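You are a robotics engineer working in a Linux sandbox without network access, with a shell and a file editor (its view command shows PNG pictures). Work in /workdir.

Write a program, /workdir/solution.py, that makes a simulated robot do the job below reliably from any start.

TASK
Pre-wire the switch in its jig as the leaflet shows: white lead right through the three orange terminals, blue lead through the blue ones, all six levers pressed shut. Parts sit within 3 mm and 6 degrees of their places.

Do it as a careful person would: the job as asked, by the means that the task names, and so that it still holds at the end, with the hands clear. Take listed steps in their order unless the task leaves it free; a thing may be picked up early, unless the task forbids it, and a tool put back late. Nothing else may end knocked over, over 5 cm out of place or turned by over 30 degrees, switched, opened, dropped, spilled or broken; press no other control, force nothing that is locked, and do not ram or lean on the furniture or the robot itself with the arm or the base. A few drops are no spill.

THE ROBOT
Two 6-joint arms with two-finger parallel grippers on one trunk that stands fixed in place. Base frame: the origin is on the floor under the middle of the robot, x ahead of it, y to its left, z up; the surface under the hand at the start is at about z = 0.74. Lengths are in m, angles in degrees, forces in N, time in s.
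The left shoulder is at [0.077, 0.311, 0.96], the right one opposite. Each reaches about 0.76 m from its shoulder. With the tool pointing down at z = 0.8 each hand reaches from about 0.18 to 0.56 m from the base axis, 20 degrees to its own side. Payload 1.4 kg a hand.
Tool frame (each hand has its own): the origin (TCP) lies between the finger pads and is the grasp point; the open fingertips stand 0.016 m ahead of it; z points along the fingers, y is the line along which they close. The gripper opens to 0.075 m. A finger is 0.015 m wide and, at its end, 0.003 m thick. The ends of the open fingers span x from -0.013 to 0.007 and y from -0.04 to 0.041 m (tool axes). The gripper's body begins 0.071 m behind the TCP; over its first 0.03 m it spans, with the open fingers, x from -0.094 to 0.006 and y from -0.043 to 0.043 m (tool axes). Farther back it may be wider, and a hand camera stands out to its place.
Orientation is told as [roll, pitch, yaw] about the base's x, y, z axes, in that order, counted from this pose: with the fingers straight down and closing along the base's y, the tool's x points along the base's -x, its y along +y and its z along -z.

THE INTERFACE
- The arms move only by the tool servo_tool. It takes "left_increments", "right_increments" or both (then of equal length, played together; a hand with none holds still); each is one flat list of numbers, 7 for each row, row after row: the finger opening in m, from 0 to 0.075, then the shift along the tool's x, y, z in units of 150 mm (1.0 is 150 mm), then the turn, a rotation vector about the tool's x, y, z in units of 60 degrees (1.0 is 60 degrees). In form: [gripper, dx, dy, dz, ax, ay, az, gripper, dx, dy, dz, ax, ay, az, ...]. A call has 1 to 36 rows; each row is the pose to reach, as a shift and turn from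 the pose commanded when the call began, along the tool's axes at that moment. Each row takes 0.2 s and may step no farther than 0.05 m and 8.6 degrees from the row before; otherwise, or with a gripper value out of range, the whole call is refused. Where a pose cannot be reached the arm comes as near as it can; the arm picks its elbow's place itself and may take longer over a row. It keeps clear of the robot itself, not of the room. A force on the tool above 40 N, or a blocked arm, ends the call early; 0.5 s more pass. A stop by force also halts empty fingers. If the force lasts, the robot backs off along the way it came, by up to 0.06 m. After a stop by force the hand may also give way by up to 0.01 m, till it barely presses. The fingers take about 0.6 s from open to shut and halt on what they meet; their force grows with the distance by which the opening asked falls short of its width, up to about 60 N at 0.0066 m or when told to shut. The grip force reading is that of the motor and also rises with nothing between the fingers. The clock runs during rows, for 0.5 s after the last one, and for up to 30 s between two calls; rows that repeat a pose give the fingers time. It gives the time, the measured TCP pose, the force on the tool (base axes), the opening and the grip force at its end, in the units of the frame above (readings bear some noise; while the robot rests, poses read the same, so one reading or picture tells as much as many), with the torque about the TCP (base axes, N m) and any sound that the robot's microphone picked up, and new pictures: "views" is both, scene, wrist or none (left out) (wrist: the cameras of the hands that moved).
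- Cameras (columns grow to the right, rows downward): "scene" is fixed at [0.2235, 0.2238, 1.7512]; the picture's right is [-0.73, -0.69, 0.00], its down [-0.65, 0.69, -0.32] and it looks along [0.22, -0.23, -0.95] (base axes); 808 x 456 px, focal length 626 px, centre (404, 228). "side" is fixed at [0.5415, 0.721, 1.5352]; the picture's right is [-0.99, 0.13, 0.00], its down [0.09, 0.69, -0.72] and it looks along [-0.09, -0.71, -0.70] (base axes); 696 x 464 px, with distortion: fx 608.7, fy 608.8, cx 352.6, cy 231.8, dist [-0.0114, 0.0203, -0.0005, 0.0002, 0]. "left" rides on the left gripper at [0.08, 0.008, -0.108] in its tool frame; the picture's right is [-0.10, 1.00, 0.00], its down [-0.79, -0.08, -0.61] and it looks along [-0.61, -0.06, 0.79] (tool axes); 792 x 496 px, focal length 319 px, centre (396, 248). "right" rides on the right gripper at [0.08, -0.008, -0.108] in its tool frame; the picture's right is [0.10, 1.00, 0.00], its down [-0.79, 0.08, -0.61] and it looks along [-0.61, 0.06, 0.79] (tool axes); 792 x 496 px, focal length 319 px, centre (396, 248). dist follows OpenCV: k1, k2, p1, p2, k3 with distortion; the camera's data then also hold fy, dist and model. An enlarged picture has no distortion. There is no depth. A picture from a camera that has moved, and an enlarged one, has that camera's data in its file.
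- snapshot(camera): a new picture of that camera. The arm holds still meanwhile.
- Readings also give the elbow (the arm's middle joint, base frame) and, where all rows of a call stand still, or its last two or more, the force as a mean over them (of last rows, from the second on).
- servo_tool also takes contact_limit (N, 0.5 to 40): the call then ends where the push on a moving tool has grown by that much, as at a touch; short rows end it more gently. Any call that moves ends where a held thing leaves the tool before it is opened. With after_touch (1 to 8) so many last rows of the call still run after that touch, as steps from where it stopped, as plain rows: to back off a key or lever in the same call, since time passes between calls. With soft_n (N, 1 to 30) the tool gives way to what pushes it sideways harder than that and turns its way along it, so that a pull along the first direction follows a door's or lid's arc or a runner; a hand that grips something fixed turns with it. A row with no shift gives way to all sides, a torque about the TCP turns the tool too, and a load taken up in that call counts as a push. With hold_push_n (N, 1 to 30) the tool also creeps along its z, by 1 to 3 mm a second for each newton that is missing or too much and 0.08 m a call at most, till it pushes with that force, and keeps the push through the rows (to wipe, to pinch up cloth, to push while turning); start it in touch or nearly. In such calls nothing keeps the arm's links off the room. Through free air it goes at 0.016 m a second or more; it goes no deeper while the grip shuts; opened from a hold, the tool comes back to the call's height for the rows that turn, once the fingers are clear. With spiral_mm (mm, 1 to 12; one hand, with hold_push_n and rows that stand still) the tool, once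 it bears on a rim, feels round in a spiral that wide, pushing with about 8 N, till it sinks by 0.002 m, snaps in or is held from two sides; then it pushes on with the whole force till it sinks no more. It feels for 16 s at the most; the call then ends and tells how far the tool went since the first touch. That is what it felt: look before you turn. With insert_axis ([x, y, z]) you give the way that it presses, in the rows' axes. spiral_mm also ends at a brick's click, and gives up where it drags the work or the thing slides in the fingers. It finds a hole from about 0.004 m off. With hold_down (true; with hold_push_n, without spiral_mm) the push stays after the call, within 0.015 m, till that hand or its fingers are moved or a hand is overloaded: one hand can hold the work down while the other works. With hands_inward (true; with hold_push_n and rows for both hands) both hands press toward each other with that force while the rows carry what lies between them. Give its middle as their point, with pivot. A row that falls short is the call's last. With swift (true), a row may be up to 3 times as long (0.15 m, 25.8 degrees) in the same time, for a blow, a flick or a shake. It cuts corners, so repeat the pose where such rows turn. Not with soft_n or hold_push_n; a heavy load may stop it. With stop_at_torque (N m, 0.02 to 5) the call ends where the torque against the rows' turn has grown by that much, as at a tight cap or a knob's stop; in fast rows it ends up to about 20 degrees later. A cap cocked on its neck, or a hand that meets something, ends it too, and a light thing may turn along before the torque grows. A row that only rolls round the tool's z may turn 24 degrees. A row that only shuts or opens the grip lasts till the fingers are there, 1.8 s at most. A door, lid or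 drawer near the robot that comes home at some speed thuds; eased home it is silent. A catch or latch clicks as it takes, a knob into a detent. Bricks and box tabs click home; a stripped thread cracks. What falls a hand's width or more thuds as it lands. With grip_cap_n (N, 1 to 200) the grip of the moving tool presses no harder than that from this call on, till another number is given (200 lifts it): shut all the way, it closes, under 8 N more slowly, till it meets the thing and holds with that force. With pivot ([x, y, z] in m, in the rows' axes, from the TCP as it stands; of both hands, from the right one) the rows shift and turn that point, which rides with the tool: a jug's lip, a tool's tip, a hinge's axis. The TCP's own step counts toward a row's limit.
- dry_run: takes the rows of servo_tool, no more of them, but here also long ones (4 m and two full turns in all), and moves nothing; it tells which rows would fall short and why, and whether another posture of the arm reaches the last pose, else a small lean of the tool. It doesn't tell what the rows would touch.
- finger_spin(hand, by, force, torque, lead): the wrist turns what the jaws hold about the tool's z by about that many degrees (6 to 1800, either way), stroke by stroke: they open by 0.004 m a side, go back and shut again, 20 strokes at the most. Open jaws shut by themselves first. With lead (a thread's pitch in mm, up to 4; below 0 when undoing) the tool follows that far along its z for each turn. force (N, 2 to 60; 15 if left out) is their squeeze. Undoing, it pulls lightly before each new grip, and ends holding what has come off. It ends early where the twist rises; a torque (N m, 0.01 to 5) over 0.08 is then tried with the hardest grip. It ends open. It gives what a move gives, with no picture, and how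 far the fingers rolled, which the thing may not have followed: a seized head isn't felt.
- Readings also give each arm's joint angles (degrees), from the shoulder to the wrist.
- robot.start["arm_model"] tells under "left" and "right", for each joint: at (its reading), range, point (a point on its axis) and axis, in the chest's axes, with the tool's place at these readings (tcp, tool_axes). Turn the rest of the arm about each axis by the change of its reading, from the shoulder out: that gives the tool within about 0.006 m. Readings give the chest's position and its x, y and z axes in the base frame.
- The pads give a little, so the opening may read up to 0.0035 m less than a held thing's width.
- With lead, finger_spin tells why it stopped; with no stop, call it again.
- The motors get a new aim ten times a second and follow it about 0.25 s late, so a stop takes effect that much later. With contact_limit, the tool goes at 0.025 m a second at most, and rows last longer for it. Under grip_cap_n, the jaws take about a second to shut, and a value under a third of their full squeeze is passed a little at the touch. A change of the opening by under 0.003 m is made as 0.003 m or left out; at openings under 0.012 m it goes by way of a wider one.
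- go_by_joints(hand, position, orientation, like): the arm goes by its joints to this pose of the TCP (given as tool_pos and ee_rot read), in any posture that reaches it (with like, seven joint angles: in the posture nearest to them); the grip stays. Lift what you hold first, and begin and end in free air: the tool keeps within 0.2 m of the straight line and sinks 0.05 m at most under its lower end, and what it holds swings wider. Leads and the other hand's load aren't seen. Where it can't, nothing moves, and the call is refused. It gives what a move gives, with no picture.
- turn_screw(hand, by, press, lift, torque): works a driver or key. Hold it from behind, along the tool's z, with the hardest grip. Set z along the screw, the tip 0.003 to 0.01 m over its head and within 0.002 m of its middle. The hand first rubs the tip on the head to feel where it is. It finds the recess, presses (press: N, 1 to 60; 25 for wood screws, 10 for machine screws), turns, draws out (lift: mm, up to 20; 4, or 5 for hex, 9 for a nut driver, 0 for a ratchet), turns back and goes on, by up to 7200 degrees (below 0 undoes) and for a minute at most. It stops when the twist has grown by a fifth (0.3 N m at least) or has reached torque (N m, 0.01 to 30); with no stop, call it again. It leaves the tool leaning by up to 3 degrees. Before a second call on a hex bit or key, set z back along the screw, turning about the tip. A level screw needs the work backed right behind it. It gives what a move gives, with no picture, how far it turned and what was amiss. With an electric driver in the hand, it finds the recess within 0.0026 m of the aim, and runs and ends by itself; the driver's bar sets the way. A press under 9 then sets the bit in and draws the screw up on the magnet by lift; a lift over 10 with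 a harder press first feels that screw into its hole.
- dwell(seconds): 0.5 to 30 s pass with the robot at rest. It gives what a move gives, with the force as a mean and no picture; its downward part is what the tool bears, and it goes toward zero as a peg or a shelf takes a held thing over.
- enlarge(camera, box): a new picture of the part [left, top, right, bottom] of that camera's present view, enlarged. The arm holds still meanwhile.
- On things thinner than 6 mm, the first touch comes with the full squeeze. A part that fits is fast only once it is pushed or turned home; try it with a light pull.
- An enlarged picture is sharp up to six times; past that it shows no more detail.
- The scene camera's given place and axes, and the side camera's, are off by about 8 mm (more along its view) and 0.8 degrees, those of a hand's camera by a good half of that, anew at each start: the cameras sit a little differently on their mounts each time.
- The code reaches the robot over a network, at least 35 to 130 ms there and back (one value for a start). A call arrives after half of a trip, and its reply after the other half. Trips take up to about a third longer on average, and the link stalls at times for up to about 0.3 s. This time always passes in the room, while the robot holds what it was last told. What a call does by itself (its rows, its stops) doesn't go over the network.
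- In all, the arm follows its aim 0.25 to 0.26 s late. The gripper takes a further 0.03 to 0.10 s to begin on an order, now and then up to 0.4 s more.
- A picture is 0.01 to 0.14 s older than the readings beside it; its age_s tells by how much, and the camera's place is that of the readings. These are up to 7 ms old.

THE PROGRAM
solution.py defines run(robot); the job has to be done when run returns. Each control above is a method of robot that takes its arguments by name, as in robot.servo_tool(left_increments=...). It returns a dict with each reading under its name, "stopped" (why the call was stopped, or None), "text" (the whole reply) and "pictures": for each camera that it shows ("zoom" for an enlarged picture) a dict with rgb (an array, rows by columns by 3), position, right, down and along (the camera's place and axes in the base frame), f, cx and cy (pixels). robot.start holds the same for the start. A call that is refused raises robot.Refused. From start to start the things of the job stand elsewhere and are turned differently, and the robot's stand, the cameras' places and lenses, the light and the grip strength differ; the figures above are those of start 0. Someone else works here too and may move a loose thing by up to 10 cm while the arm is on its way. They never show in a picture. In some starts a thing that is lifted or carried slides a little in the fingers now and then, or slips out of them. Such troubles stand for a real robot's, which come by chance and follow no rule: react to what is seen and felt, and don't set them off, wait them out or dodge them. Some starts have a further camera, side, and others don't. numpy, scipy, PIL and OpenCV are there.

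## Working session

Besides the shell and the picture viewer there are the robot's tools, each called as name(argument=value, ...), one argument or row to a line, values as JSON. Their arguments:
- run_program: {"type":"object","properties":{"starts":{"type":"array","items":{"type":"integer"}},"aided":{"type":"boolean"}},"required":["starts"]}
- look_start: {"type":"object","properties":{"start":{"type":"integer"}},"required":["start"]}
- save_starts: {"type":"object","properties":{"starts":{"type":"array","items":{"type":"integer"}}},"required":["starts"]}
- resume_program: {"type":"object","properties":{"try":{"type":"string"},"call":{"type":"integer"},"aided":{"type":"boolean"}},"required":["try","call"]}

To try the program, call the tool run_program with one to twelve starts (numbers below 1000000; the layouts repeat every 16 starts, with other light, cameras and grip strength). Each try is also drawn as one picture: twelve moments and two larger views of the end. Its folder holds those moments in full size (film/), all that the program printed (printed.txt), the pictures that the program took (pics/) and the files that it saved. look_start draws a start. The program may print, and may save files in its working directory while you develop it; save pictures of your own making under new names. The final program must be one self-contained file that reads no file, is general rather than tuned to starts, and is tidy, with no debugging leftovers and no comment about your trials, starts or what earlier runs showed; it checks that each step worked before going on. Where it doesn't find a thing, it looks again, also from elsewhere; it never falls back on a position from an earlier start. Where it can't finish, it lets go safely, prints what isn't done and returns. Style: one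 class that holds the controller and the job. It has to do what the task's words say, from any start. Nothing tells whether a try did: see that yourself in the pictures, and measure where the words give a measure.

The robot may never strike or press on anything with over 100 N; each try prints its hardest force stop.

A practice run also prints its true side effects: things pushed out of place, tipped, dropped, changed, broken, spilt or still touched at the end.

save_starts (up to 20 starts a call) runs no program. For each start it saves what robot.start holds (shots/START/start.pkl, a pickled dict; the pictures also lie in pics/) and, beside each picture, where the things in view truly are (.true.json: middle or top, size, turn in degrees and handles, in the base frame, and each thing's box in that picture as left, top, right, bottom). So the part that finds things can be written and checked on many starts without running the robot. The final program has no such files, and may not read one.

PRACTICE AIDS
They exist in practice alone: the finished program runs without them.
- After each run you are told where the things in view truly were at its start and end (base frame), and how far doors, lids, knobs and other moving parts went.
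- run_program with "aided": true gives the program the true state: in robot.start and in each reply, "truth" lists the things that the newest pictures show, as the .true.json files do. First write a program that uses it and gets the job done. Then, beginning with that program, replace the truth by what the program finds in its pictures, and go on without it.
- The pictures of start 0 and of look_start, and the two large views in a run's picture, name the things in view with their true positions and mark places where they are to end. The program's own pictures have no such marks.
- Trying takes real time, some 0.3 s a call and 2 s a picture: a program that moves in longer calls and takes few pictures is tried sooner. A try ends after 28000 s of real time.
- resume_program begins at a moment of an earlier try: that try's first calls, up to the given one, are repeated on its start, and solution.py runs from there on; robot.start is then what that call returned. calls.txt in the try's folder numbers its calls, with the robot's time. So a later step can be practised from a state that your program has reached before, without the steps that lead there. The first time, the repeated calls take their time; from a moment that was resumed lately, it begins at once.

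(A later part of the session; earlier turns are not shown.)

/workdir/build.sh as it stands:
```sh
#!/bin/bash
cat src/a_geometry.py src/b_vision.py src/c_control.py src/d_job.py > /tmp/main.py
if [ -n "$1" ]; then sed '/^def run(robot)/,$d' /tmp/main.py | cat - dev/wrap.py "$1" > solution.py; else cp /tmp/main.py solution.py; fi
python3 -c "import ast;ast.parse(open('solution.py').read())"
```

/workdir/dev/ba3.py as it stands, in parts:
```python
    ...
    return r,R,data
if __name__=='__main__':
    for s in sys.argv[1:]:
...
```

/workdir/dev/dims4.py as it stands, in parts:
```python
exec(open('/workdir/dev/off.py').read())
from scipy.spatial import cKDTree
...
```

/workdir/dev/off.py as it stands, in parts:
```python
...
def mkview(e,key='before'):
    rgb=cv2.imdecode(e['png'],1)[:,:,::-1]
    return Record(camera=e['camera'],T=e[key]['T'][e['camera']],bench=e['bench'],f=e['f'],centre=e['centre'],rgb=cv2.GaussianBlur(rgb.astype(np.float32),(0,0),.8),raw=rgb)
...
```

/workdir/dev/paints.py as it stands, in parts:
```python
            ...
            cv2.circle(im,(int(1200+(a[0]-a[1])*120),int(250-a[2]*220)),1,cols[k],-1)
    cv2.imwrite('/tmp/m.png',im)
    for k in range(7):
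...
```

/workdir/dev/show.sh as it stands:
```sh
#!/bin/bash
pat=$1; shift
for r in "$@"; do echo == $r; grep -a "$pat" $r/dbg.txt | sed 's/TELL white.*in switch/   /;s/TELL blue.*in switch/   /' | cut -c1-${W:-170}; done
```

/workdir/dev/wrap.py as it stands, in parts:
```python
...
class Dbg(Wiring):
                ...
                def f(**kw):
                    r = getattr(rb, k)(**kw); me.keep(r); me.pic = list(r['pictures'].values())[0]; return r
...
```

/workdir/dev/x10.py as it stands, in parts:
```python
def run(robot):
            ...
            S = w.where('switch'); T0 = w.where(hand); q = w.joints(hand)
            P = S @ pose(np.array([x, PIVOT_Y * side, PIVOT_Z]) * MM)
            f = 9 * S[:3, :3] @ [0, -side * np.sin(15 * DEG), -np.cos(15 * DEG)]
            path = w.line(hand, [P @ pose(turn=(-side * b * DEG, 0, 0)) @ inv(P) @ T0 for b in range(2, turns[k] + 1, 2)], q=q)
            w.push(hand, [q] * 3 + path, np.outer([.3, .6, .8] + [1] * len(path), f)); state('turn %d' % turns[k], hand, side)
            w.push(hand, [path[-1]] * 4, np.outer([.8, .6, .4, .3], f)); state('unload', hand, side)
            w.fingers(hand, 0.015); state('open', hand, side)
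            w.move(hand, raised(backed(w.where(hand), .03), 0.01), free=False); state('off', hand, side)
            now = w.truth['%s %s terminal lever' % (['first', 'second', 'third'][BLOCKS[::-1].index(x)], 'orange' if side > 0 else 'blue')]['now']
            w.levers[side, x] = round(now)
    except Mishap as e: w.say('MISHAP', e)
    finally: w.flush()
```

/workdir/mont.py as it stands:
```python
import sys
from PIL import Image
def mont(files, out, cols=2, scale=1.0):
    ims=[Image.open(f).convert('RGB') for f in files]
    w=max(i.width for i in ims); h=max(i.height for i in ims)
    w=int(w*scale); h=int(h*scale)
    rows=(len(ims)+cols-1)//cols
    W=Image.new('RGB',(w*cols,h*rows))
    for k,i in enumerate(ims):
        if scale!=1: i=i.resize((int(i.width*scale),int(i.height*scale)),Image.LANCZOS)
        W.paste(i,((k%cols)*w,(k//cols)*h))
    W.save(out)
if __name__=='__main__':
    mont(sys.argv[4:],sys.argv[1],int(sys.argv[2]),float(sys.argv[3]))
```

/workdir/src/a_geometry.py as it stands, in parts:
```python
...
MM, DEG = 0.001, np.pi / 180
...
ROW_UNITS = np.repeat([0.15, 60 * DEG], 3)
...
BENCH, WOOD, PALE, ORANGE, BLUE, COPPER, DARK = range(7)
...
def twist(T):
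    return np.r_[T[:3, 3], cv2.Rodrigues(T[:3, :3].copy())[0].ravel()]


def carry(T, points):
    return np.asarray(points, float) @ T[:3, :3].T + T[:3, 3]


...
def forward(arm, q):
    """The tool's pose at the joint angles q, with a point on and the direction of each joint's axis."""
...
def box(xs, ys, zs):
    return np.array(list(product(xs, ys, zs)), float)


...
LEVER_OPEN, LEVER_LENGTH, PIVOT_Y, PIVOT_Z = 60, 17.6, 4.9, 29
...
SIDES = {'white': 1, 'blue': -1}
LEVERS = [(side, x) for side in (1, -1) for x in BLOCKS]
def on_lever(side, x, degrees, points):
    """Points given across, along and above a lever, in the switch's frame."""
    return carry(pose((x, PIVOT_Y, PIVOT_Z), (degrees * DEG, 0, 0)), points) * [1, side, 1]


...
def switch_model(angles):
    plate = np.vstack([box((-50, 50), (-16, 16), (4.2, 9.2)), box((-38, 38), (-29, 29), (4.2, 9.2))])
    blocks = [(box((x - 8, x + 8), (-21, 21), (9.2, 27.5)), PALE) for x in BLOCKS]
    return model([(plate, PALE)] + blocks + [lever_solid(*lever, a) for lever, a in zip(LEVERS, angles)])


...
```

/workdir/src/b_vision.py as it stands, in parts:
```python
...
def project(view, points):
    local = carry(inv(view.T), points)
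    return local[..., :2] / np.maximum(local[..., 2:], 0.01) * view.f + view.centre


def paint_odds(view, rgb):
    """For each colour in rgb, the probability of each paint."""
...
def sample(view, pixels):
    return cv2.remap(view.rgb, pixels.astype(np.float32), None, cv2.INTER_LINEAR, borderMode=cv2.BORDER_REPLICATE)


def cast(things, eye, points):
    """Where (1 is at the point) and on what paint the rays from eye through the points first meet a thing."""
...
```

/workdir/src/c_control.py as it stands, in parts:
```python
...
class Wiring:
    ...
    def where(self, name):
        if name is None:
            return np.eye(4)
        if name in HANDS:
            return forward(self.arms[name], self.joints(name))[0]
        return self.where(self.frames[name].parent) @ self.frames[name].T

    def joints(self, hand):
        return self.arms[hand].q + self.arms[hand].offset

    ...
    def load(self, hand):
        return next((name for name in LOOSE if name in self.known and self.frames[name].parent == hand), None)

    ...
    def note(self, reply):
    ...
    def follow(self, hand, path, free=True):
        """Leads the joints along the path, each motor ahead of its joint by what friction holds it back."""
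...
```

```bash
cd /workdir; W=200 dev/show.sh "STEP\|MISHAP\|ROUTE\|PLAN\|FIND\|FEED\|REPLY\|FAIL\| ST \|TELL" runs/028_start10 | cut -c1-260 | head -90
```

```text
== runs/028_start10
   0.0 STEP take_stock 
  31.8 STEP seat_switch 
  31.8 ROUTE switch left final 3.2 took 0.3
  61.0 STEP thread ('white',)
  61.0 ROUTE white right final 0.7 took 0.1
 109.0 FEED True (0, 0.3) from [-2.84 -0.76 -0.35] to [54.81  0.91  0.02]
 114.3 STEP shut_levers ('white',)
 114.3 PLAN ('left', 58, 40)
 163.2 ST [60, 19, 60, 60, 60, 60] [0.475, 0.0, 0.773] tilt 6
 164.6 REPLY ['heard: click']
 194.1 ST [60, 0, 60, 16, 60, 60] [0.475, 0.001, 0.774] tilt 7
 195.5 REPLY ['heard: click']
 216.6 ST [60, 0, 60, 0, 60, 19] [0.476, 0.0, 0.773] tilt 6
 218.2 REPLY ['heard: click']
 222.1 STEP thread ('blue',)
 222.1 ROUTE blue right final 0.2 took 0.0
 269.5 FEED True (0, 0.3) from [-2.92 -0.43  0.33] to [54.91 -0.42  0.54]
 274.9 STEP shut_levers ('blue',)
 274.9 PLAN ('left', 14, 40)
 276.9 REPLY ['right hand out of reach, approached as far as the arm can: row 3 (row 3: joint 4 at its end (1 is at the shoulder); short by 0.008 m and 0.0 degrees)']
 276.9 MISHAP the right hand fell short of its path
 276.9 STEP take_stock 
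 282.7 REPLY ['right hand out of reach, approached as far as the arm can: row 1 (row 1: joint 4 at its end (1 is at the shoulder); short by 0.006 m and 1.0 degrees)']
 282.7 MISHAP the right hand fell short of its path
 282.7 STEP take_stock 
 283.5 REPLY ['right hand out of reach, approached as far as the arm can: row 1 (row 1: joint 4 at its end (1 is at the shoulder); short by 0.01 m and 1.0 degrees)']
 283.5 MISHAP the right hand fell short of its path
 283.5 STEP take_stock 
 284.4 REPLY ['right hand out of reach, approached as far as the arm can: row 1 (row 1: joint 4 at its end (1 is at the shoulder); short by 0.007 m and 1.0 degrees)']
 284.4 MISHAP the right hand fell short of its path
 284.4 STEP take_stock 
 285.2 REPLY ['right hand out of reach, approached as far as the arm can: row 1 (row 1: joint 4 at its end (1 is at the shoulder); short by 0.008 m and 1.0 degrees)']
 285.2 MISHAP the right hand fell short of its path
 285.2 STEP take_stock 
 286.1 REPLY ['right hand out of reach, approached as far as the arm can: row 1 (row 1: joint 4 at its end (1 is at the shoulder); short by 0.007 m and 1.0 degrees)']
 286.1 MISHAP the right hand fell short of its path
 286.1 STEP take_stock 
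 290.6 v65 scene camera blue FAIL share 0.50 n 124 inn [-9.51 -9.49 25.4  -0.02 -0.2  -0.41] sig [13.04 15.45 38.    0.28  0.95  1.85] chi 1.2
 290.6 FIND blue [ 0.47 -0.03  0.78]
 300.6    : est [32.82 -8.34 16.  ] true [ 31. -12.  22.]
 300.6 STEP thread ('blue',)
 300.6 ROUTE blue right final 0.5 took 0.0
 311.8 MISHAP the fingers got no hold of the blue
 311.8 STEP take_stock 
 317.3 v73 scene camera blue FAIL share 0.49 n 122 inn [-12.23 -13.1   31.51  -0.     0.17   0.07] sig [12.99 15.66 38.41  0.2   1.41  0.66] chi 1.0
 317.3 FIND blue [ 0.47 -0.03  0.78]
 327.5    : est [33.27 -7.74 13.73] true [ 31. -12.  22.]
 327.5 STEP thread ('blue',)
 327.5 ROUTE blue right final 0.4 took 0.0
 349.5 v80 left camera switch FAIL share 0.00 n 1 inn [-0.01 -0.04  0.03 -0.    0.   -0.  ] sig [0.63 2.21 1.3  0.2  0.19 0.21] chi 0.0
 352.2 v81 left camera switch FAIL share 0.02 n 7 inn [ 0.01 -0.01  0.01  0.    0.   -0.  ] sig [0.95 2.03 1.81 0.2  0.19 0.21] chi 0.1
 355.0 v82 left camera switch FAIL share 0.00 n 1 inn [ 0.01  0.06 -0.04  0.    0.    0.  ] sig [0.68 2.36 1.38 0.19 0.19 0.2 ] chi 0.0
 355.0 MISHAP the blue lead cannot be seen in the hand
 355.0 STEP take_stock 
 375.4 v83 right camera blue FAIL share 0.48 n 100 inn [ 2.42  0.41  9.29  0.01 -0.05  0.98] sig [6.78 5.09 8.38 0.2  0.76 5.  ] chi 1.2
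 375.4 MISHAP the blue is not where it was put
 375.4 STEP take_stock 
 380.3 v84 scene camera switch FAIL share 0.02 n 7 inn [ 0.16  0.21 -0.57  0.    0.   -0.  ] sig [1.79 2.53 6.43 0.18 0.19 0.17] chi 0.1
 380.3 v85 scene camera white FAIL share 0.00 n 0 inn [-0.02 -0.02  0.07  0.    0.    0.  ] sig [12.5   8.9  40.54  0.4   0.55  0.25] chi 0.0
 380.3 v86 scene camera blue FAIL share 0.41 n 102 inn [ 5.61  0.76 23.49  0.   -0.    0.98] sig [15.15  5.16 39.91  0.19  0.73  5.  ] chi 0.9
 380.3 FIND switch [ 0.48 -0.    0.76]
 390.3 TELL switch [338.07 -35.21 754.77] yaw 135.1 truth ([0.335, -0.033, 0.754], 135.0, 0)
 390.3 FIND white [ 0.31 -0.02  0.76]
 398.9    : est [29.85 11.19 22.  ] true [30.41 12.02 23.  ]
 398.9 FIND blue [0.32 0.   0.74]
 407.4    : est [ 29.9  -10.92  21.06] true [ 30.41 -10.61  22.  ]
 407.4 STEP seat_switch 
 407.4 ROUTE switch left final 1.1 took 0.1
 421.5 MISHAP the fingers got no hold of the switch
 421.5 STEP take_stock 
 428.4 v99 scene camera white FAIL share 0.07 n 5 inn [ -4.76   1.03 -12.31  -0.    -0.1    0.13] sig [14.86  2.67 39.03  0.19  0.6   0.37] chi 1.0
 428.4 FIND white [ 0.31 -0.02  0.76]
 437.3    : est [29.07 11.48 22.38] true [30.61 11.49 23.  ]
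 437.3 STEP seat_switch 
 437.3 ROUTE switch left final 1.1 took 0.1
 470.2 STEP thread ('white',)
 470.2 MISHAP a shut lever bars the way of the white lead
 470.2 STEP take_stock 
 476.1 v111 scene camera white FAIL share 0.00 n 0 inn [-0.06  0.01 -0.16  0.   -0.   -0.  ] sig [14.73  2.9  39.29  0.19  0.8   0.53] chi 0.0
 476.1 v112 scene camera blue FAIL share 0.00 n 0 inn [-0.  0. -0.  0.  0.  0.] sig [16.17  2.15 38.73  0.19  4.19  0.36] chi 0.0
 476.1 FIND white [ 0.31 -0.02  0.76]
 506.9 v129 left camera white FAIL share 0.32 n 76 inn [ 6.89  0.55  0.99 -0.01 -1.68  1.89] sig [31.41 31.27 18.37  0.48 10.03 10.03] chi 0.3
 526.6 v133 right camera white FAIL share 0.29 n 65 inn [  4.31  -9.24 -11.53   0.05  -3.07   2.54] sig [ 6.08 12.67 13.74  0.62  7.22  6.06] chi 1.0
 537.0 v134 left camera white FAIL share 0.27 n 66 inn [ 3.76 -6.82 -9.73  0.13 -2.64  2.06] sig [ 9.56 14.06 14.51  0.75  7.27  6.11] chi 0.7
 547.4 v135 right camera white FAIL share 0.15 n 38 inn [ 1.91 -3.42 -4.09 -0.03 -3.85  3.34] sig [ 6.71 11.63 15.1   0.78  7.23  6.07] chi 0.6
 557.7 v136 left camera white FAIL share 0.13 n 32 inn [-0.09 -1.07  0.5  -0.11 -0.63  0.76] sig [ 9.77 13.35 15.75  0.93  7.28  6.13] chi 0.2
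 574.5 v139 right camera white FAIL share 0.25 n 46 inn [-0.96  1.95 -2.27 -0.03 -0.28 -0.24] sig [ 4.82 13.82 13.81  0.95  6.11  5.79] chi 0.2
 584.5 v140 left camera white FAIL share 0.13 n 26 inn [-2.54  2.47 -0.69  0.02 -0.68 -0.14] sig [12.55 18.59 18.14  0.89  6.25  5.89] chi 0.4
 594.5 v141 right camera white FAIL share 0.07 n 14 inn [-0.25  1.91 -1.53  0.    1.43  1.4 ] sig [ 5.36 12.87 15.09  1.04  6.13  5.79] chi 0.3
```

```bash
cd /workdir && grep -a -n "PLAN\|PRESS\|DOWN\| ST \|REPLY\|LEVER (1" runs/028_start19/dbg.txt | cut -c1-150 | head -50; W=170 dev/show.sh "STEP\|MISHAP\|ROUTE\|FIND\|FAIL\|TELL\|REPLY" runs/028_start12 | head -20
```

```text
79: 155.9 PLAN ('right', 62, 36)
82: 167.6 LEVER (1, -19.5) 16:0.86
83: 167.6 LEVER (1, 0) 15:-0.14
84: 167.6 LEVER (1, 19.5) 15:-0.93
89: 167.6 PRESS (1, 19.5)
92: 185.3 DOWN [19.81 15.63 40.53] w 9.9
93: 192.7 ST [60, 12, 60, 60, 60, 60] [0.525, 0.0, 0.774] tilt 10
94: 194.0 REPLY ['heard: click']
97: 197.6 LEVER (1, -19.5) 15:0.80
98: 197.6 LEVER (1, 0) 15:0.08
99: 197.6 LEVER (1, 19.5) 15:1.00
104: 197.6 PRESS (1, 0)
107: 207.0 DOWN [-1.08 16.05 41.53] w 9.7
108: 214.2 ST [60, 0, 60, 16, 60, 60] [0.524, 0.0, 0.772] tilt 0
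109: 215.5 REPLY ['heard: click']
112: 219.4 LEVER (1, -19.5) 15:0.36
113: 219.4 LEVER (1, 0) 15:1.00
114: 219.4 LEVER (1, 19.5) 15:1.00
158: 261.1 PLAN ('right', 20, 40)
161: 272.8 LEVER (1, -19.5) 15:0.82
162: 272.8 LEVER (1, 0) 15:1.00
163: 272.8 LEVER (1, 19.5) 15:1.00
169: 272.8 PRESS (-1, 19.5)
172: 288.8 DOWN [ 19.57 -11.16  37.76] w 9.9
173: 295.8 ST [20, 0, 60, 0, 60, 60] [0.525, 0.0, 0.773] tilt 3
174: 296.9 REPLY ['heard: click']
177: 302.1 LEVER (1, -19.5) 15:0.62
178: 302.1 LEVER (1, 0) 15:1.00
179: 302.1 LEVER (1, 19.5) 15:1.00
185: 302.1 PRESS (-1, 0)
188: 318.2 DOWN [  0.65 -11.68  38.31] w 9.7
189: 325.2 ST [0, 0, 22, 0, 60, 60] [0.525, 0.0, 0.772] tilt 2
190: 326.4 REPLY ['heard: click']
193: 331.6 LEVER (1, -19.5) 15:0.79
194: 331.6 LEVER (1, 0) 15:1.00
195: 331.6 LEVER (1, 19.5) 15:1.00
201: 331.6 PRESS (-1, -19.5)
204: 343.9 DOWN [-19.69  -9.5   44.53] w 9.9
205: 350.9 ST [0, 0, 0, 0, 6, 60] [0.525, 0.0, 0.773] tilt 4
206: 352.2 REPLY ['heard: click']
209: 357.6 LEVER (1, -19.5) 15:0.80
210: 357.6 LEVER (1, 0) 15:1.00
211: 357.6 LEVER (1, 19.5) 15:1.00
== runs/028_start12
   0.0 STEP take_stock 
  28.6 STEP seat_switch 
  28.6 ROUTE switch left detour 5.8 took 1.4
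  47.2 REPLY ['stopped in row 8 (left hand): the held thing left the tool; the commanded pose is now the measured one']
  47.2 MISHAP stopped in row 8 (left hand): the held thing left the tool; the commanded pose is now the measured one
  47.2 STEP take_stock 
  55.1 FIND switch [0.34 0.02 0.78]
  65.4 TELL switch [369.35  63.05 755.09] yaw 126.0 truth ([0.368, 0.07, 0.754], 126.0, 0)
  65.4 STEP seat_switch 
  65.4 ROUTE switch right final 0.9 took 0.1
  99.5 STEP thread ('white',)
  99.5 ROUTE white right final 0.1 took 0.1
 143.3 STEP shut_levers ('white',)
 181.0 REPLY ['heard: click']
 202.5 REPLY ['heard: click']
 231.7 REPLY ['heard: click']
 235.4 STEP thread ('blue',)
 235.4 ROUTE blue right final 0.0 took 0.0
 280.0 STEP shut_levers ('blue',)
```

```bash
cd /workdir && sed -n 78,116p runs/028_start19/dbg.txt | grep -a " v[0-9]" | cut -c1-170; ls runs/028_start19 | head -5
```

```text
 167.6 v48 right camera jig OK share 0.94 n 350 inn [-0.84  0.94 -0.07 -0.11  0.41 -0.19] sig [2.61 2.55 2.75 0.42 0.4  0.36] chi 1.5
 167.6 v48 right camera switch OK share 0.85 n 343 inn [-0.27  0.07 -0.05 -0.15  0.14 -0.06] sig [1.05 1.53 1.18 0.3  0.3  1.03] chi 0.7
 167.6 v48 right camera white OK share 0.90 n 111 inn [-0.72  1.02 -1.22  0.01  0.49  0.86] sig [1.8  5.29 5.87 0.25 1.2  1.6 ] chi 1.0
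 177.8 v49 right camera jig OK share 0.86 n 270 inn [ 0.44  0.63  0.34  0.15 -0.03 -0.03] sig [2.35 2.21 2.52 0.33 0.38 0.37] chi 0.6
 177.8 v49 right camera switch OK share 0.63 n 221 inn [ 0.03 -0.23  0.2  -0.    0.06 -0.05] sig [0.37 1.16 0.57 0.24 0.22 0.31] chi 0.5
 197.6 v51 right camera jig OK share 0.92 n 313 inn [-0.1   0.35 -0.73 -0.15  0.1   0.  ] sig [2.93 2.81 3.12 0.43 0.41 0.41] chi 0.8
 197.6 v51 right camera switch OK share 0.82 n 333 inn [ 1.11 -1.24 -0.07 -0.13 -0.02 -0.02] sig [1.04 1.5  1.23 0.3  0.29 1.04] chi 1.6
 197.6 v51 right camera white OK share 0.93 n 111 inn [-1.21 -1.68  1.57  0.    0.06  0.09] sig [1.93 5.1  6.01 0.27 0.94 1.05] chi 1.0
 203.4 v52 right camera jig OK share 0.88 n 249 inn [ 0.92 -0.02  0.3   0.11 -0.05 -0.08] sig [2.   1.85 2.12 0.29 0.33 0.31] chi 0.8
 203.4 v52 right camera switch OK share 0.62 n 242 inn [ 0.15 -0.28  0.19 -0.01  0.08 -0.03] sig [0.32 1.08 0.52 0.23 0.22 0.29] chi 0.7
 219.4 v54 right camera jig OK share 0.92 n 321 inn [-0.69 -0.12  0.28 -0.06  0.1   0.08] sig [2.76 2.67 2.95 0.41 0.39 0.39] chi 0.5
 219.4 v54 right camera switch OK share 0.83 n 336 inn [ 0.06 -0.26  0.17 -0.04  0.03  0.13] sig [1.04 1.48 1.18 0.3  0.28 1.04] chi 0.3
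calls.txt
dbg.txt
film
film.png
pics
```

View /workdir/runs/028_start19/v054.jpg

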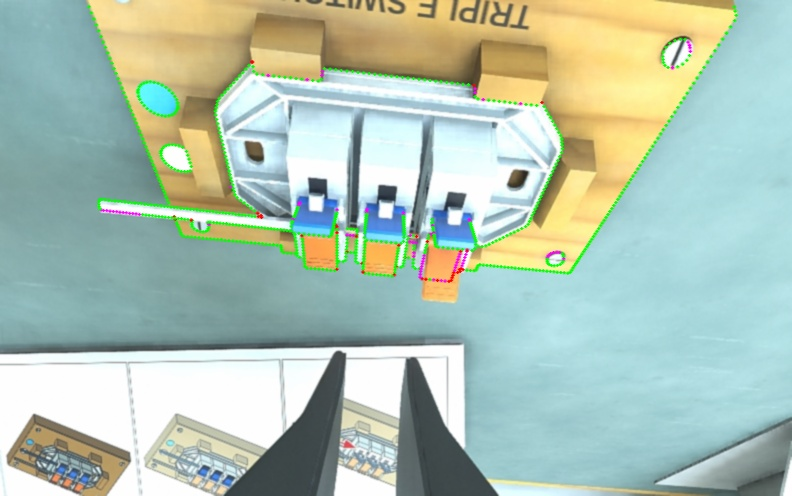

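```bash
cd /workdir && python3 - <<'E'
import pickle, numpy as np
np.set_printoptions(precision=1, suppress=True, linewidth=200)
st=pickle.load(open('shots/10/start.pkl','rb'))
print(st['arm_model']['right']['range'])
L=pickle.load(open('runs/028_start10/views.pkl','rb'))
for e in L:
    if 58<=e['n']<=66: print(e['n'],e['camera'],e['name'],e['before']['q']['right']/np.pi*180, e['before']['T']['right'][:3,3]*1000)
E
grep -a -n "27[4-7]\.[0-9]" runs/028_start10/calls.txt | cut -c1-260 | head; sed -n '/290.6 v6[3-5]/p;/ v6[6-9] /p' runs/028_start10/dbg.txt | cut -c1-190
```

```text
[[-148.0, 173.0], [-88.0, 118.0], [0.0, 0.0], [2.0, 175.0], [-88.0, 88.0], [2.0, 178.0], [-118.0, 118.0]]
58 right camera jig [ 34.2  61.8  53.4  67.8  92.2 -57.1] [466.7 -73.  794.8]
59 left camera jig [ 34.2  61.8  53.4  67.8  92.2 -57.1] [466.7 -73.2 794.6]
59 left camera switch [ 34.2  61.8  53.4  67.8  92.2 -57.1] [466.6 -73.2 794.6]
59 left camera blue [ 34.2  61.8  53.4  67.8  92.2 -57.1] [466.6 -73.2 794.6]
60 right camera jig [ 35.6  65.   46.7  72.1  92.7 -55. ] [465.1 -61.3 796.8]
61 left camera jig [ 35.6  65.   46.7  72.1  92.7 -55. ] [466.  -62.6 796.2]
61 left camera switch [ 35.6  65.   46.7  72.1  92.7 -55. ] [465.9 -62.6 796.2]
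61 left camera blue [ 35.6  65.   46.7  72.1  92.7 -55. ] [465.9 -62.6 796.2]
62 left camera jig [ 35.5  64.5  39.7  80.1  92.9 -55.1] [466.4 -63.8 831.7]
62 left camera switch [ 35.5  64.5  39.7  80.1  92.9 -55.1] [466.3 -63.8 831.7]
62 left camera blue [ 35.5  64.5  39.7  80.1  92.9 -55.1] [466.3 -63.8 831.7]
63 scene camera switch [  0.4  -2.5 112.5  71.5  91.3  -1.8] [ 270.1 -304.   955. ]
64 scene camera white [  0.4  -2.5 112.5  71.5  91.3  -1.8] [ 270.7 -304.1  955. ]
65 scene camera blue [  0.4  -2.5 112.5  71.5  91.3  -1.8] [ 270.7 -304.1  955.1]
66 scene camera blue [  0.4  -2.5 112.5  71.5  91.3  -1.8] [ 270.7 -304.1  955.1]
162:162 274.9 s servo_tool
163:163 275.0 s enlarge
164:164 276.9 s servo_tool
 290.6 v63 scene camera switch OK share 0.84 n 381 inn [ 0.1   1.04 -0.84 -0.11  0.06 -0.05] sig [1.87 2.68 6.75 0.28 0.26 0.26] chi 1.7
 290.6 v64 scene camera white OK share 0.50 n 109 inn [-7.86 -5.15 24.93  0.01 -0.06 -0.03] sig [12.61  8.99 40.53  0.43  0.88  0.72] chi 1.0
 290.6 v65 scene camera blue FAIL share 0.50 n 124 inn [-9.51 -9.49 25.4  -0.02 -0.2  -0.41] sig [13.04 15.45 38.    0.28  0.95  1.85] chi 1.2
 290.6 v66 scene camera blue OK share 0.87 n 61 inn [  2.68 -10.04   6.81  -0.    -0.16  -0.28] sig [32.83 34.69 42.04  0.21 10.   10.01] chi 0.3
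 296.2 v67 right camera blue OK share 0.65 n 95 inn [-4.65 -6.78 19.07  0.17  0.81 -0.16] sig [ 7.48 10.1  16.28  0.6   9.2   3.93] chi 1.3
 306.3 v69 right camera blue OK share 0.92 n 117 inn [ 1.15 -4.76  9.65 -0.23  0.58  0.93] sig [6.75 6.43 9.49 0.63 1.8  4.5 ] chi 1.2
```

View /workdir/runs/028_start10/v065.jpg

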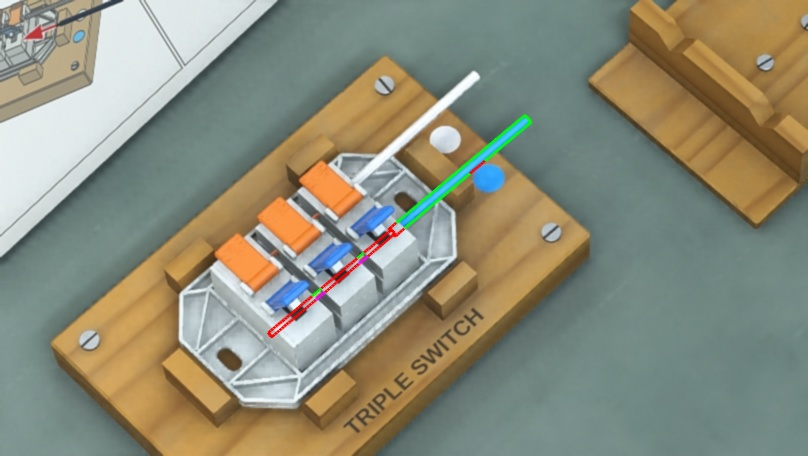

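```bash
cd /workdir && cat > dev/x12.py <<'E'
def run(robot):
    w = Dbg(robot); hand = 'right'; arm = w.arms[hand]
    q0 = np.array([35.5, 60, 50, 75, 92, -55]) * DEG
    w.follow(hand, np.linspace(w.joints(hand), q0, 25)[1:], False)
    def go(qs):
        rows = [np.r_[.075, twist(inv(arm.command) @ forward(arm, q)[0]) / ROW_UNITS] for q in qs]
        r = robot.servo_tool(right_increments=np.ravel(rows).tolist()); w.note(r); arm.command = forward(arm, qs[-1])[0]
        print(round(qs[-1][2] / DEG, 1), arm.q / DEG, np.array(r['right_joint angles']), [l for l in r['text'].split('\n') if 'reach' in l or 'command' in l])
    go([q0] * 2)
    for e in (44, 40, 36, 33, 30, 27, 24, 20, 16, 24, 33, 44, 50):
        q = q0.copy(); q[2] = e * DEG; q[1] -= (e - 50) * DEG / 2; q[3] -= (e - 50) * DEG / 2; go([q] * 3)
E
./build.sh dev/x12.py
```

```text
(no output)
```

run_program(
  starts=[10],
  aided=true,
)

```text
start 10: the program ran to its end; ended at 23 s after 15 calls; force stops 0; side effects: none; picture: runs/029_start10/film.png
truly, at the start (base frame, m): lever-terminal switch middle [0.56, 0.191, 0.754], turned -117.0 degrees; white bridge lead middle [0.452, -0.19, 0.765], turned -90.0 degrees; blue bridge lead middle [0.408, -0.19, 0.765], turned -90.0 degrees; grey bell push module middle [0.42, 0.39, 0.757], turned -90.0 degrees; white socket module middle [0.42, 0.335, 0.757], turned -90.0 degrees; red pigtail middle [0.511, 0.384, 0.788], turned -90.0 degrees; cream switch module middle [0.42, 0.28, 0.757], turned -90.0 degrees; brown pigtail middle [0.512, 0.352, 0.788], turned -90.0 degrees; white pigtail middle [0.512, 0.318, 0.788], turned -90.0 degrees; blue pigtail middle [0.547, 0.384, 0.788], turned -90.0 degrees; green pigtail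 middle [0.547, 0.35, 0.788], turned -90.0 degrees; black pigtail middle [0.548, 0.318, 0.788], turned -90.0 degrees; yellow pigtail middle [0.548, 0.286, 0.788], turned -90.0 degrees; white face plate middle [0.44, 0.705, 0.757], turned -90.0 degrees; triple switch leaflet middle [0.676, -0.122, 0.873], turned -87.0 degrees; third blue terminal lever middle [0.56, 0.213, 0.776], turned to 60.0 degrees (shut 0.0, open 60.0)
truly, at the end (base frame, m): lever-terminal switch middle [0.56, 0.191, 0.754], turned -117.0 degrees; white bridge lead middle [0.452, -0.19, 0.765], turned -90.0 degrees; blue bridge lead middle [0.408, -0.19, 0.765], turned -90.0 degrees; triple switch leaflet middle [0.676, -0.122, 0.873], turned -87.0 degrees; grey bell push module middle [0.42, 0.39, 0.757], turned -90.0 degrees; first orange terminal lever middle [0.559, 0.17, 0.776], turned to 60.0 degrees (shut 0.0, open 60.0); first blue terminal lever middle [0.543, 0.178, 0.776], turned to 60.0 degrees (shut 0.0, open 60.0); white socket module middle [0.42, 0.335, 0.757], turned -90.0 degrees; second orange terminal lever middle [0.568, 0.187, 0.776], turned to 60.0 degrees (shut 0.0, open 60.0); second blue terminal lever middle [0.551, 0.196, 0.776], turned to 60.0 degrees (shut 0.0, open 60.0); red pigtail middle [0.511, 0.384, 0.788], turned -90.0 degrees; cream switch module middle [0.42, 0.28, 0.757], turned -90.0 degrees; brown pigtail middle [0.512, 0.352, 0.788], turned -90.0 degrees; third orange terminal lever middle [0.577, 0.204, 0.776], turned to 60.0 degrees (shut 0.0, open 60.0); third blue terminal lever middle [0.56, 0.213, 0.776], turned to 60.0 degrees (shut 0.0, open 60.0); white pigtail middle [0.512, 0.318, 0.788], turned -90.0 degrees
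truly, parts that move: third blue terminal lever turns from 0 (shut) to 60 (open) degrees: 60 at the start, 60 to 60 on the way, 60 at the end; first orange terminal lever turns from 0 (shut) to 60 (open) degrees: 60 at the start, 60 to 60 on the way, 60 at the end; first blue terminal lever turns from 0 (shut) to 60 (open) degrees: 60 at the start, 60 to 60 on the way, 60 at the end; second orange terminal lever turns from 0 (shut) to 60 (open) degrees: 60 at the start, 60 to 60 on the way, 60 at the end; second blue terminal lever turns from 0 (shut) to 60 (open) degrees: 60 at the start, 60 to 60 on the way, 60 at the end; third orange terminal lever turns from 0 (shut) to 60 (open) degrees: 60 at the start, 60 to 60 on the way, 60 at the end
50.0 [ 35.64  59.62  51.08  75.28  91.91 -54.76] [ 35.6  59.7   0.   50.9  75.4  91.9 -54.8] []
44.0 [ 35.7   61.2   45.81  76.87  92.03 -54.64] [ 35.7  61.2   0.   45.7  76.9  92.  -54.7] []
40.0 [ 35.76  63.14  42.1   78.7   92.11 -54.57] [ 35.7  63.2   0.   41.9  78.8  92.1 -54.6] []
36.0 [ 35.82  65.12  38.03  80.85  92.18 -54.51] [ 35.8  65.1   0.   38.1  80.8  92.2 -54.6] []
33.0 [ 35.87  66.53  35.03  82.37  92.24 -54.45] [ 35.9  66.5   0.   35.1  82.3  92.2 -54.5] []
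30.0 [ 35.91  67.91  32.31  83.7   92.24 -54.42] [ 35.9  67.9   0.   32.3  83.7  92.3 -54.5] []
27.0 [ 35.89  68.67  30.83  84.48  92.32 -54.43] [ 35.9  68.9   0.   30.4  84.7  92.3 -54.4] []
24.0 [ 35.87  69.58  28.95  85.37  92.38 -54.45] [ 35.9  69.7   0.   28.6  85.5  92.3 -54.4] []
20.0 [ 35.85  70.87  26.44  86.59  92.38 -54.48] [ 35.8  71.2   0.   25.8  86.9  92.4 -54.5] []
16.0 [ 35.84  71.61  25.11  87.17  92.38 -54.49] [ 35.9  72.1   0.   24.1  87.8  92.4 -54.4] []
24.0 [ 35.79  72.21  25.15  87.62  92.35 -54.47] [ 35.8  72.1   0.   25.3  87.6  92.3 -54.5] []
33.0 [ 35.64  69.39  33.56  83.49  92.19 -54.62] [ 35.6  69.7   0.   33.   83.8  92.2 -54.6] []
44.0 [ 35.52  64.26  43.88  78.4   92.01 -54.74] [ 35.5  64.3   0.   43.9  78.4  92.  -54.8] []
50.0 [ 35.48  61.51  49.66  75.46  91.95 -54.78] [ 35.4  61.6   0.   49.5  75.5  91.9 -54.9] []
```

```bash
cd /workdir && cat dev/off.py; python3 - <<'E'
import pickle
L=pickle.load(open('/workdir/runs/028_start19/views.pkl','rb'))
e=[e for e in L if e['n']==54][0]
print({k:v for k,v in e['before']['truth'].items() if 'third orange' in k})
E
```

```text
import pickle,sys,subprocess
src=''.join(open('/workdir/src/'+f).read() for f in ('a_geometry.py','b_vision.py','c_control.py'))
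exec(src)
np.set_printoptions(precision=2,suppress=True,linewidth=200)
U = np.repeat([1000, 1 / DEG], 3)
SH={'jig': jig_model(), 'rack': rack_model(), 'white': lead_model(PALE), 'blue': lead_model(BLUE)}
def load(run): return pickle.load(open(run+'/views.pkl','rb'))
def shp(e,n):
    s=e['before']
    return hand_model(round(s['opening'][n]/MM,1)) if n in HANDS else switch_model(tuple(s['levers'].values())) if n=='switch' else SH[n]
def mkview(e,key='before'):
    rgb=cv2.imdecode(e['png'],1)[:,:,::-1]
    return Record(camera=e['camera'],T=e[key]['T'][e['camera']],bench=e['bench'],f=e['f'],centre=e['centre'],rgb=cv2.GaussianBlur(rgb.astype(np.float32),(0,0),.8),raw=rgb)
def oth(e,key='before'): return [(shp(e,n),T) for n,T in e[key]['T'].items() if n!=e['name'] and n in THINGS+HANDS]
def draw(v,shape,T,others,im=None):
    im=v.raw.copy() if im is None else im
    e=outline(v,shape,T,others)
    if len(e.pixels):
        off,w=match(v,e,3)
        for p,o,k in zip(e.pixels,off,w):
            cv2.circle(im, tuple((p * 16).round().astype(int)), 16, (0, 255, 0) if k > .3 and abs(o) < 1.5 else (255, 0, 255) if k > .3 else (255, 0, 0), -1, cv2.LINE_AA, 4)
    return im
{'third orange terminal lever': {'name': 'third orange terminal lever', 'centre': [0.534, 0.019, 0.794], 'moves': 'turns', 'axis': [0.0, -1.0, 0.0], 'pivot': [0.529, 0.019, 0.787], 'now': 59.8, 'shut_open': [0.0, 60.0]}}
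```

```bash
cd /workdir && cat > dev/lev.py <<'E'
exec(open('/workdir/dev/off.py').read())
import glob, os
def truth(e):
    t=e['before']['truth']; out={}
    for (side,x) in LEVERS:
        k='%s %s terminal lever'%({19.5:'first',0:'second',-19.5:'third'}[x],'orange' if side>0 else 'blue')
        out[side,x]=(60 if t[k]['now']>30 else 0) if k in t else None
    return out
def data(runs):
    D=[]
    for r in runs:
        L=load(r)
        for i,e in enumerate(L):
            if e['name']=='switch' and e['ok'] and e['before']['parent']['switch']=='jig':
                leads=[f for f in L[i+1:i+3] if f['n']==e['n'] and f['name'] in SIDES]
                if e['camera']=='scene camera' or (leads and all(f['before']['parent'][f['name']]=='switch' for f in leads) and abs(e['before']['opening'][e['camera'].split()[0]]-.015)<.003):
                    D.append((r,e))
    return D
if __name__=='__main__':
    D=data(sorted(glob.glob('runs/027_*')+glob.glob('runs/028_*')+glob.glob('runs/026_*')))
    pickle.dump(D,open('/tmp/lev.pkl','wb')); print(len(D))
    tiles=[]
    for r,e in D:
        if 0<sum(v==0 for v in truth(e).values())<3 and len(tiles)<24 and truth(e)[1,0]==60:
            v=mkview(e,'after'); p=project(v,carry(e['after']['T']['switch'],(0,.008,.032))).astype(int)
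            im=cv2.copyMakeBorder(v.raw,200,200,200,200,0)[p[1]+120:p[1]+280,p[0]+80:p[0]+320].copy()
            cv2.putText(im,r[-7:],(2,12),0,.45,(255,0,255),1); tiles.append(im)
    while len(tiles)%5: tiles.append(tiles[0]*0)
    cv2.imwrite('/tmp/m.png',np.vstack([np.hstack(tiles[i:i+5]) for i in range(0,len(tiles),5)])[:,:,::-1])
E
python3 dev/lev.py
```

```text
118
```

View /tmp/m.png

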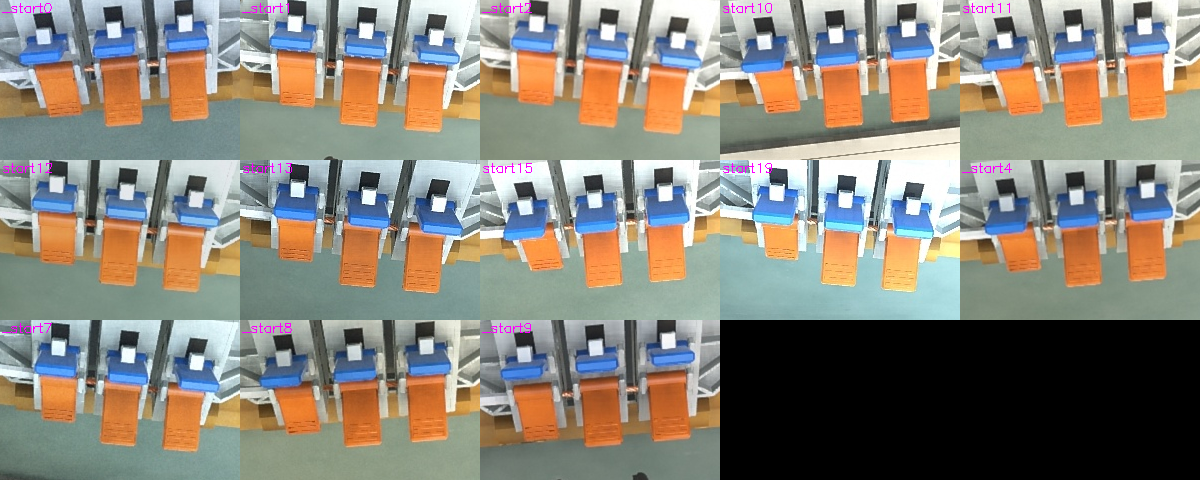

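```bash
cd /workdir && cat > dev/lev2.py <<'E'
exec(open('/workdir/dev/lev.py').read().split("if __name__")[0])
D=pickle.load(open('/tmp/lev.pkl','rb'))
res={}
for r,e in D:
    view=mkview(e,'after'); T=e['after']['T']['switch']; others=oth(e,'after'); eye=view.T[:3,3]; tr=truth(e); levers={k:(v if v is not None else e['before']['levers'][k]) for k,v in tr.items()}
    for lever in LEVERS:
        if tr[lever] is None: continue
        blade, paint = box((-3, 0, 3), np.arange(6, 17), [0]), ORANGE if lever[0] > 0 else BLUE
        points = carry(T, np.vstack([on_lever(*lever, angle, blade) for angle in (0, LEVER_OPEN)]) * MM)
        shapes = [switch_model(tuple({**levers, lever: angle}.values())) for angle in (0, LEVER_OPEN)]
        a, b = (cast([(shape, T), *others], eye, points)[1] for shape in shapes)
        if_shut, if_open = a==paint, b==paint
        rgb=sample(view, project(view, points)[None])[0]; odds=paint_odds(view, rgb); d=if_shut!=if_open
        if d.sum()<6: continue
        sg=np.where(if_shut,1,-1); ok=1 if tr[lever]==0 else -1; behind=np.where(if_shut,b,a); i=np.arange(len(rgb))
        out={'old':((2*odds[:,paint]-1)*sg)[d].mean()}
        own=odds[:,paint]+(paint==ORANGE)*(odds[:,COPPER]+odds[:,WOOD]*(behind!=WOOD))
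        out['warm']=((2*own-1)*sg)[d].mean()
        warm=odds[:,paint]+(paint==ORANGE)*(odds[:,COPPER]+odds[:,WOOD]); d2=d&((behind!=WOOD)|(paint==BLUE))
        out['nowood']=((2*warm-1)*sg)[d2].mean() if d2.sum()>2 else 0
        lg=np.log(rgb+4); ch=np.c_[lg[:,0]-lg[:,1],lg[:,2]-lg[:,1]]
        both=if_shut&if_open
        if both.sum()>2:
            ref=np.median(ch[both],0); dist=norm(ch-ref,axis=1)
            out['ref']=(np.where(dist<np.where(behind==WOOD,.2,.4),1,-1)*sg)[d].mean()
        for k,v in out.items(): res.setdefault((k,lever[0],e['camera'][:5]=='scene',tr[lever]),[]).append(v*ok)
for k in sorted(res): print(k,len(res[k]),np.sort(res[k])[:10])
E
python3 dev/lev2.py
```

```text
('nowood', -1, False, 0) 75 [0.94 0.95 0.95 0.96 0.96 0.96 0.96 0.97 0.97 0.97]
('nowood', -1, False, 60) 264 [0.61 0.65 0.72 0.9  0.91 0.92 0.92 0.94 0.94 0.94]
('nowood', -1, True, 60) 15 [1. 1. 1. 1. 1. 1. 1. 1. 1. 1.]
('nowood', 1, False, 0) 226 [0.04 0.08 0.32 0.33 0.33 0.33 0.33 0.34 0.34 0.35]
('nowood', 1, False, 60) 85 [0.81 0.85 0.94 1.   1.   1.   1.   1.   1.   1.  ]
('nowood', 1, True, 0) 15 [0.57 0.6  0.6  0.62 0.63 0.64 0.65 0.66 0.68 0.69]
('old', -1, False, 0) 75 [0.94 0.95 0.95 0.96 0.96 0.96 0.96 0.97 0.97 0.97]
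('old', -1, False, 60) 264 [0.61 0.65 0.72 0.9  0.91 0.92 0.92 0.94 0.94 0.94]
('old', -1, True, 60) 15 [1. 1. 1. 1. 1. 1. 1. 1. 1. 1.]
('old', 1, False, 0) 226 [0.71 0.74 0.83 0.93 0.95 0.95 0.95 0.96 0.96 0.97]
('old', 1, False, 60) 85 [-0.88 -0.85 -0.84 -0.82 -0.82 -0.67 -0.44 -0.16 -0.08 -0.05]
('old', 1, True, 0) 15 [0.94 0.94 0.95 0.95 0.96 0.96 0.96 0.96 0.96 0.96]
('ref', -1, False, 0) 75 [-0.4  -0.37 -0.26 -0.26 -0.26 -0.24 -0.24 -0.23 -0.23 -0.23]
('ref', -1, False, 60) 237 [-0.11 -0.07 -0.06  0.04  0.18  0.18  0.22  0.26  0.3   0.3 ]
('ref', -1, True, 60) 15 [1. 1. 1. 1. 1. 1. 1. 1. 1. 1.]
('ref', 1, False, 0) 226 [0.83 0.93 0.94 1.   1.   1.   1.   1.   1.   1.  ]
('ref', 1, False, 60) 85 [0.93 1.   1.   1.   1.   1.   1.   1.   1.   1.  ]
('ref', 1, True, 0) 15 [1. 1. 1. 1. 1. 1. 1. 1. 1. 1.]
('warm', -1, False, 0) 75 [0.94 0.95 0.95 0.96 0.96 0.96 0.96 0.97 0.97 0.97]
('warm', -1, False, 60) 264 [0.61 0.65 0.72 0.9  0.91 0.92 0.92 0.94 0.94 0.94]
('warm', -1, True, 60) 15 [1. 1. 1. 1. 1. 1. 1. 1. 1. 1.]
('warm', 1, False, 0) 226 [0.04 0.08 0.32 0.33 0.33 0.33 0.33 0.34 0.34 0.35]
('warm', 1, False, 60) 85 [0.81 0.85 0.94 1.   1.   1.   1.   1.   1.   1.  ]
('warm', 1, True, 0) 15 [0.6  0.63 0.63 0.65 0.66 0.67 0.67 0.69 0.7  0.71]
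```

```bash
cd /workdir && python3 - <<'E'
s=open('dev/lev2.py').read()
s=s.replace("        for k,v in out.items()","""        ref=np.median(ch[both],0) if both.any() else np.inf
        for th in (.15,.2,.25): out['u%.2f'%th]=(np.where((norm(ch-ref,axis=1)<th)|(odds[:,paint]>.5),1,-1)*sg)[d].mean()
        out={k:v for k,v in out.items() if k[0]=='u'}
        for k,v in out.items()""")
open('dev/lev2.py','w').write(s)
E
python3 dev/lev2.py
```

```text
('u0.15', -1, False, 0) 75 [0.96 0.97 1.   1.   1.   1.   1.   1.   1.   1.  ]
('u0.15', -1, False, 60) 264 [0.58 0.67 0.73 0.91 0.91 0.91 0.97 0.97 0.97 0.97]
('u0.15', -1, True, 60) 15 [1. 1. 1. 1. 1. 1. 1. 1. 1. 1.]
('u0.15', 1, False, 0) 226 [0.91 1.   1.   1.   1.   1.   1.   1.   1.   1.  ]
('u0.15', 1, False, 60) 85 [0.2  0.33 0.33 0.47 0.6  0.78 0.82 1.   1.   1.  ]
('u0.15', 1, True, 0) 15 [1. 1. 1. 1. 1. 1. 1. 1. 1. 1.]
('u0.20', -1, False, 0) 75 [0.96 1.   1.   1.   1.   1.   1.   1.   1.   1.  ]
('u0.20', -1, False, 60) 264 [0.58 0.67 0.73 0.91 0.91 0.91 0.97 0.97 0.97 0.97]
('u0.20', -1, True, 60) 15 [1. 1. 1. 1. 1. 1. 1. 1. 1. 1.]
('u0.20', 1, False, 0) 226 [0.91 1.   1.   1.   1.   1.   1.   1.   1.   1.  ]
('u0.20', 1, False, 60) 85 [0.56 0.78 0.87 1.   1.   1.   1.   1.   1.   1.  ]
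('u0.20', 1, True, 0) 15 [1. 1. 1. 1. 1. 1. 1. 1. 1. 1.]
('u0.25', -1, False, 0) 75 [0.9  0.9  0.9  0.9  0.94 0.96 0.97 0.97 0.97 1.  ]
('u0.25', -1, False, 60) 264 [0.58 0.67 0.73 0.91 0.91 0.91 0.97 0.97 0.97 0.97]
('u0.25', -1, True, 60) 15 [1. 1. 1. 1. 1. 1. 1. 1. 1. 1.]
('u0.25', 1, False, 0) 226 [0.91 0.93 1.   1.   1.   1.   1.   1.   1.   1.  ]
('u0.25', 1, False, 60) 85 [0.78 1.   1.   1.   1.   1.   1.   1.   1.   1.  ]
('u0.25', 1, True, 0) 15 [1. 1. 1. 1. 1. 1. 1. 1. 1. 1.]
```

```bash
cd /workdir && head -24 runs/027_start1/dbg.txt | cut -c1-150; python3 mont.py /tmp/m.png 3 0.5 runs/027_start1/v00[3-9].jpg runs/027_start1/v01[0-1].jpg
```

```text
   0.0 STEP take_stock 
   5.2 v1 left camera left OK share 1.00 n 211 inn [ 0.45  0.83 -5.42 -0.23 -0.05  0.05] sig [4.08 4.09 4.08 0.37 0.37 0.37] chi 1.5
   6.4 v2 right camera right OK share 1.00 n 211 inn [ 2.37 -0.78 -3.18  0.23 -0.24 -0.18] sig [4.09 4.09 4.09 0.37 0.37 0.37] chi 1.4
   6.4 v4 scene camera jig OK share 1.00 n 519 inn [-4.92 -6.48 16.09  0.43 -0.26  1.84] sig [34.49 34.38 14.18  0.83  0.83 10.03] chi 1.2
   6.4 v8 scene camera switch OK share 0.91 n 437 inn [ 0.87  0.96  0.17 -0.31 -0.68 -1.71] sig [31.78 32.    8.02  0.41  0.44 10.03] chi 1.8
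   6.4 FIND rack [0.46 0.   0.74]
   6.4 v13 scene camera rack OK share 0.96 n 393 inn [ 4.23  1.49 -7.92 -0.02  0.16  1.91] sig [31.43 31.76  7.24  0.33  0.32 10.03] chi 1.2
  14.4 v14 right camera rack OK share 0.87 n 368 inn [-5.81 -1.63 -0.55 -0.09 -0.18  0.67] sig [18.88 28.78 13.81  3.77  2.23  2.74] chi 0.4
  17.5 v15 scene camera white OK share 0.98 n 244 inn [-2.52 -1.57  4.4  -0.01  0.05  1.66] sig [35.9  33.52 38.6   0.24  0.74 10.02] chi 0.2
  17.5 v15 scene camera blue OK share 0.96 n 238 inn [-2.65 -0.47  4.05  0.    0.01  1.73] sig [35.85 32.82 38.6   0.24  0.74 10.02] chi 0.2
  24.3 v16 left camera jig OK share 0.97 n 495 inn [-6.32 -5.03 -1.91 -2.27 -0.56  0.06] sig [23.91 27.33 13.53  3.2   2.95  2.78] chi 1.1
  33.9 v17 right camera jig OK share 0.98 n 432 inn [ 0.38  0.88  1.76  0.07  0.38 -0.17] sig [3.06 4.16 4.2  0.53 0.56 0.46] chi 0.9
  37.9 STEP seat_switch 
  37.9 ROUTE switch left final 1.5 took 0.1
  44.6 v19 left camera switch OK share 0.82 n 384 inn [-1.92  0.54  0.07  0.49 -0.11  0.09] sig [5.83 5.68 4.06 0.56 0.62 4.03] chi 1.0
  46.8 v20 left camera switch OK share 0.81 n 350 inn [-0.12  0.08  0.09  0.07 -0.02  0.01] sig [1.58 0.99 1.47 0.22 0.28 0.23] chi 0.3
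  53.5 v21 left camera switch OK share 0.61 n 218 inn [-0.18  0.25  0.57  0.19  0.13  0.07] sig [2.05 1.86 1.64 2.01 2.02 2.01] chi 0.4
  60.1 v22 left camera jig OK share 0.98 n 142 inn [ 1.1  -0.45  0.52  0.07 -0.14 -0.22] sig [3.27 3.41 2.71 0.59 0.51 0.52] chi 0.5
  60.1 v22 left camera switch OK share 0.62 n 208 inn [-0.19 -0.15 -0.44 -0.23  0.68 -0.07] sig [1.44 1.03 1.2  2.01 2.04 2.02] chi 0.6
  62.6 v23 left camera jig OK share 0.95 n 229 inn [ 1.71  0.17  0.1   0.12 -0.3   0.12] sig [2.7  0.81 1.33 0.42 0.35 0.25] chi 1.2
  62.6 v23 left camera switch OK share 0.63 n 220 inn [-0.07  0.18  0.26  0.17 -0.24  0.21] sig [1.43 1.04 1.2  2.03 2.05 2.03] chi 0.3
  72.8 v24 left camera jig OK share 0.89 n 319 inn [-0.02 -0.48 -0.33 -0.01  0.17 -0.11] sig [1.9  1.69 1.96 0.38 0.28 0.26] chi 0.8
  72.8 v24 left camera switch OK share 0.80 n 362 inn [-0.65  0.48 -0.06  0.15 -0.03 -0.26] sig [1.74 1.31 1.61 1.05 1.12 1.07] chi 0.6
  72.8 STEP thread ('white',)
```

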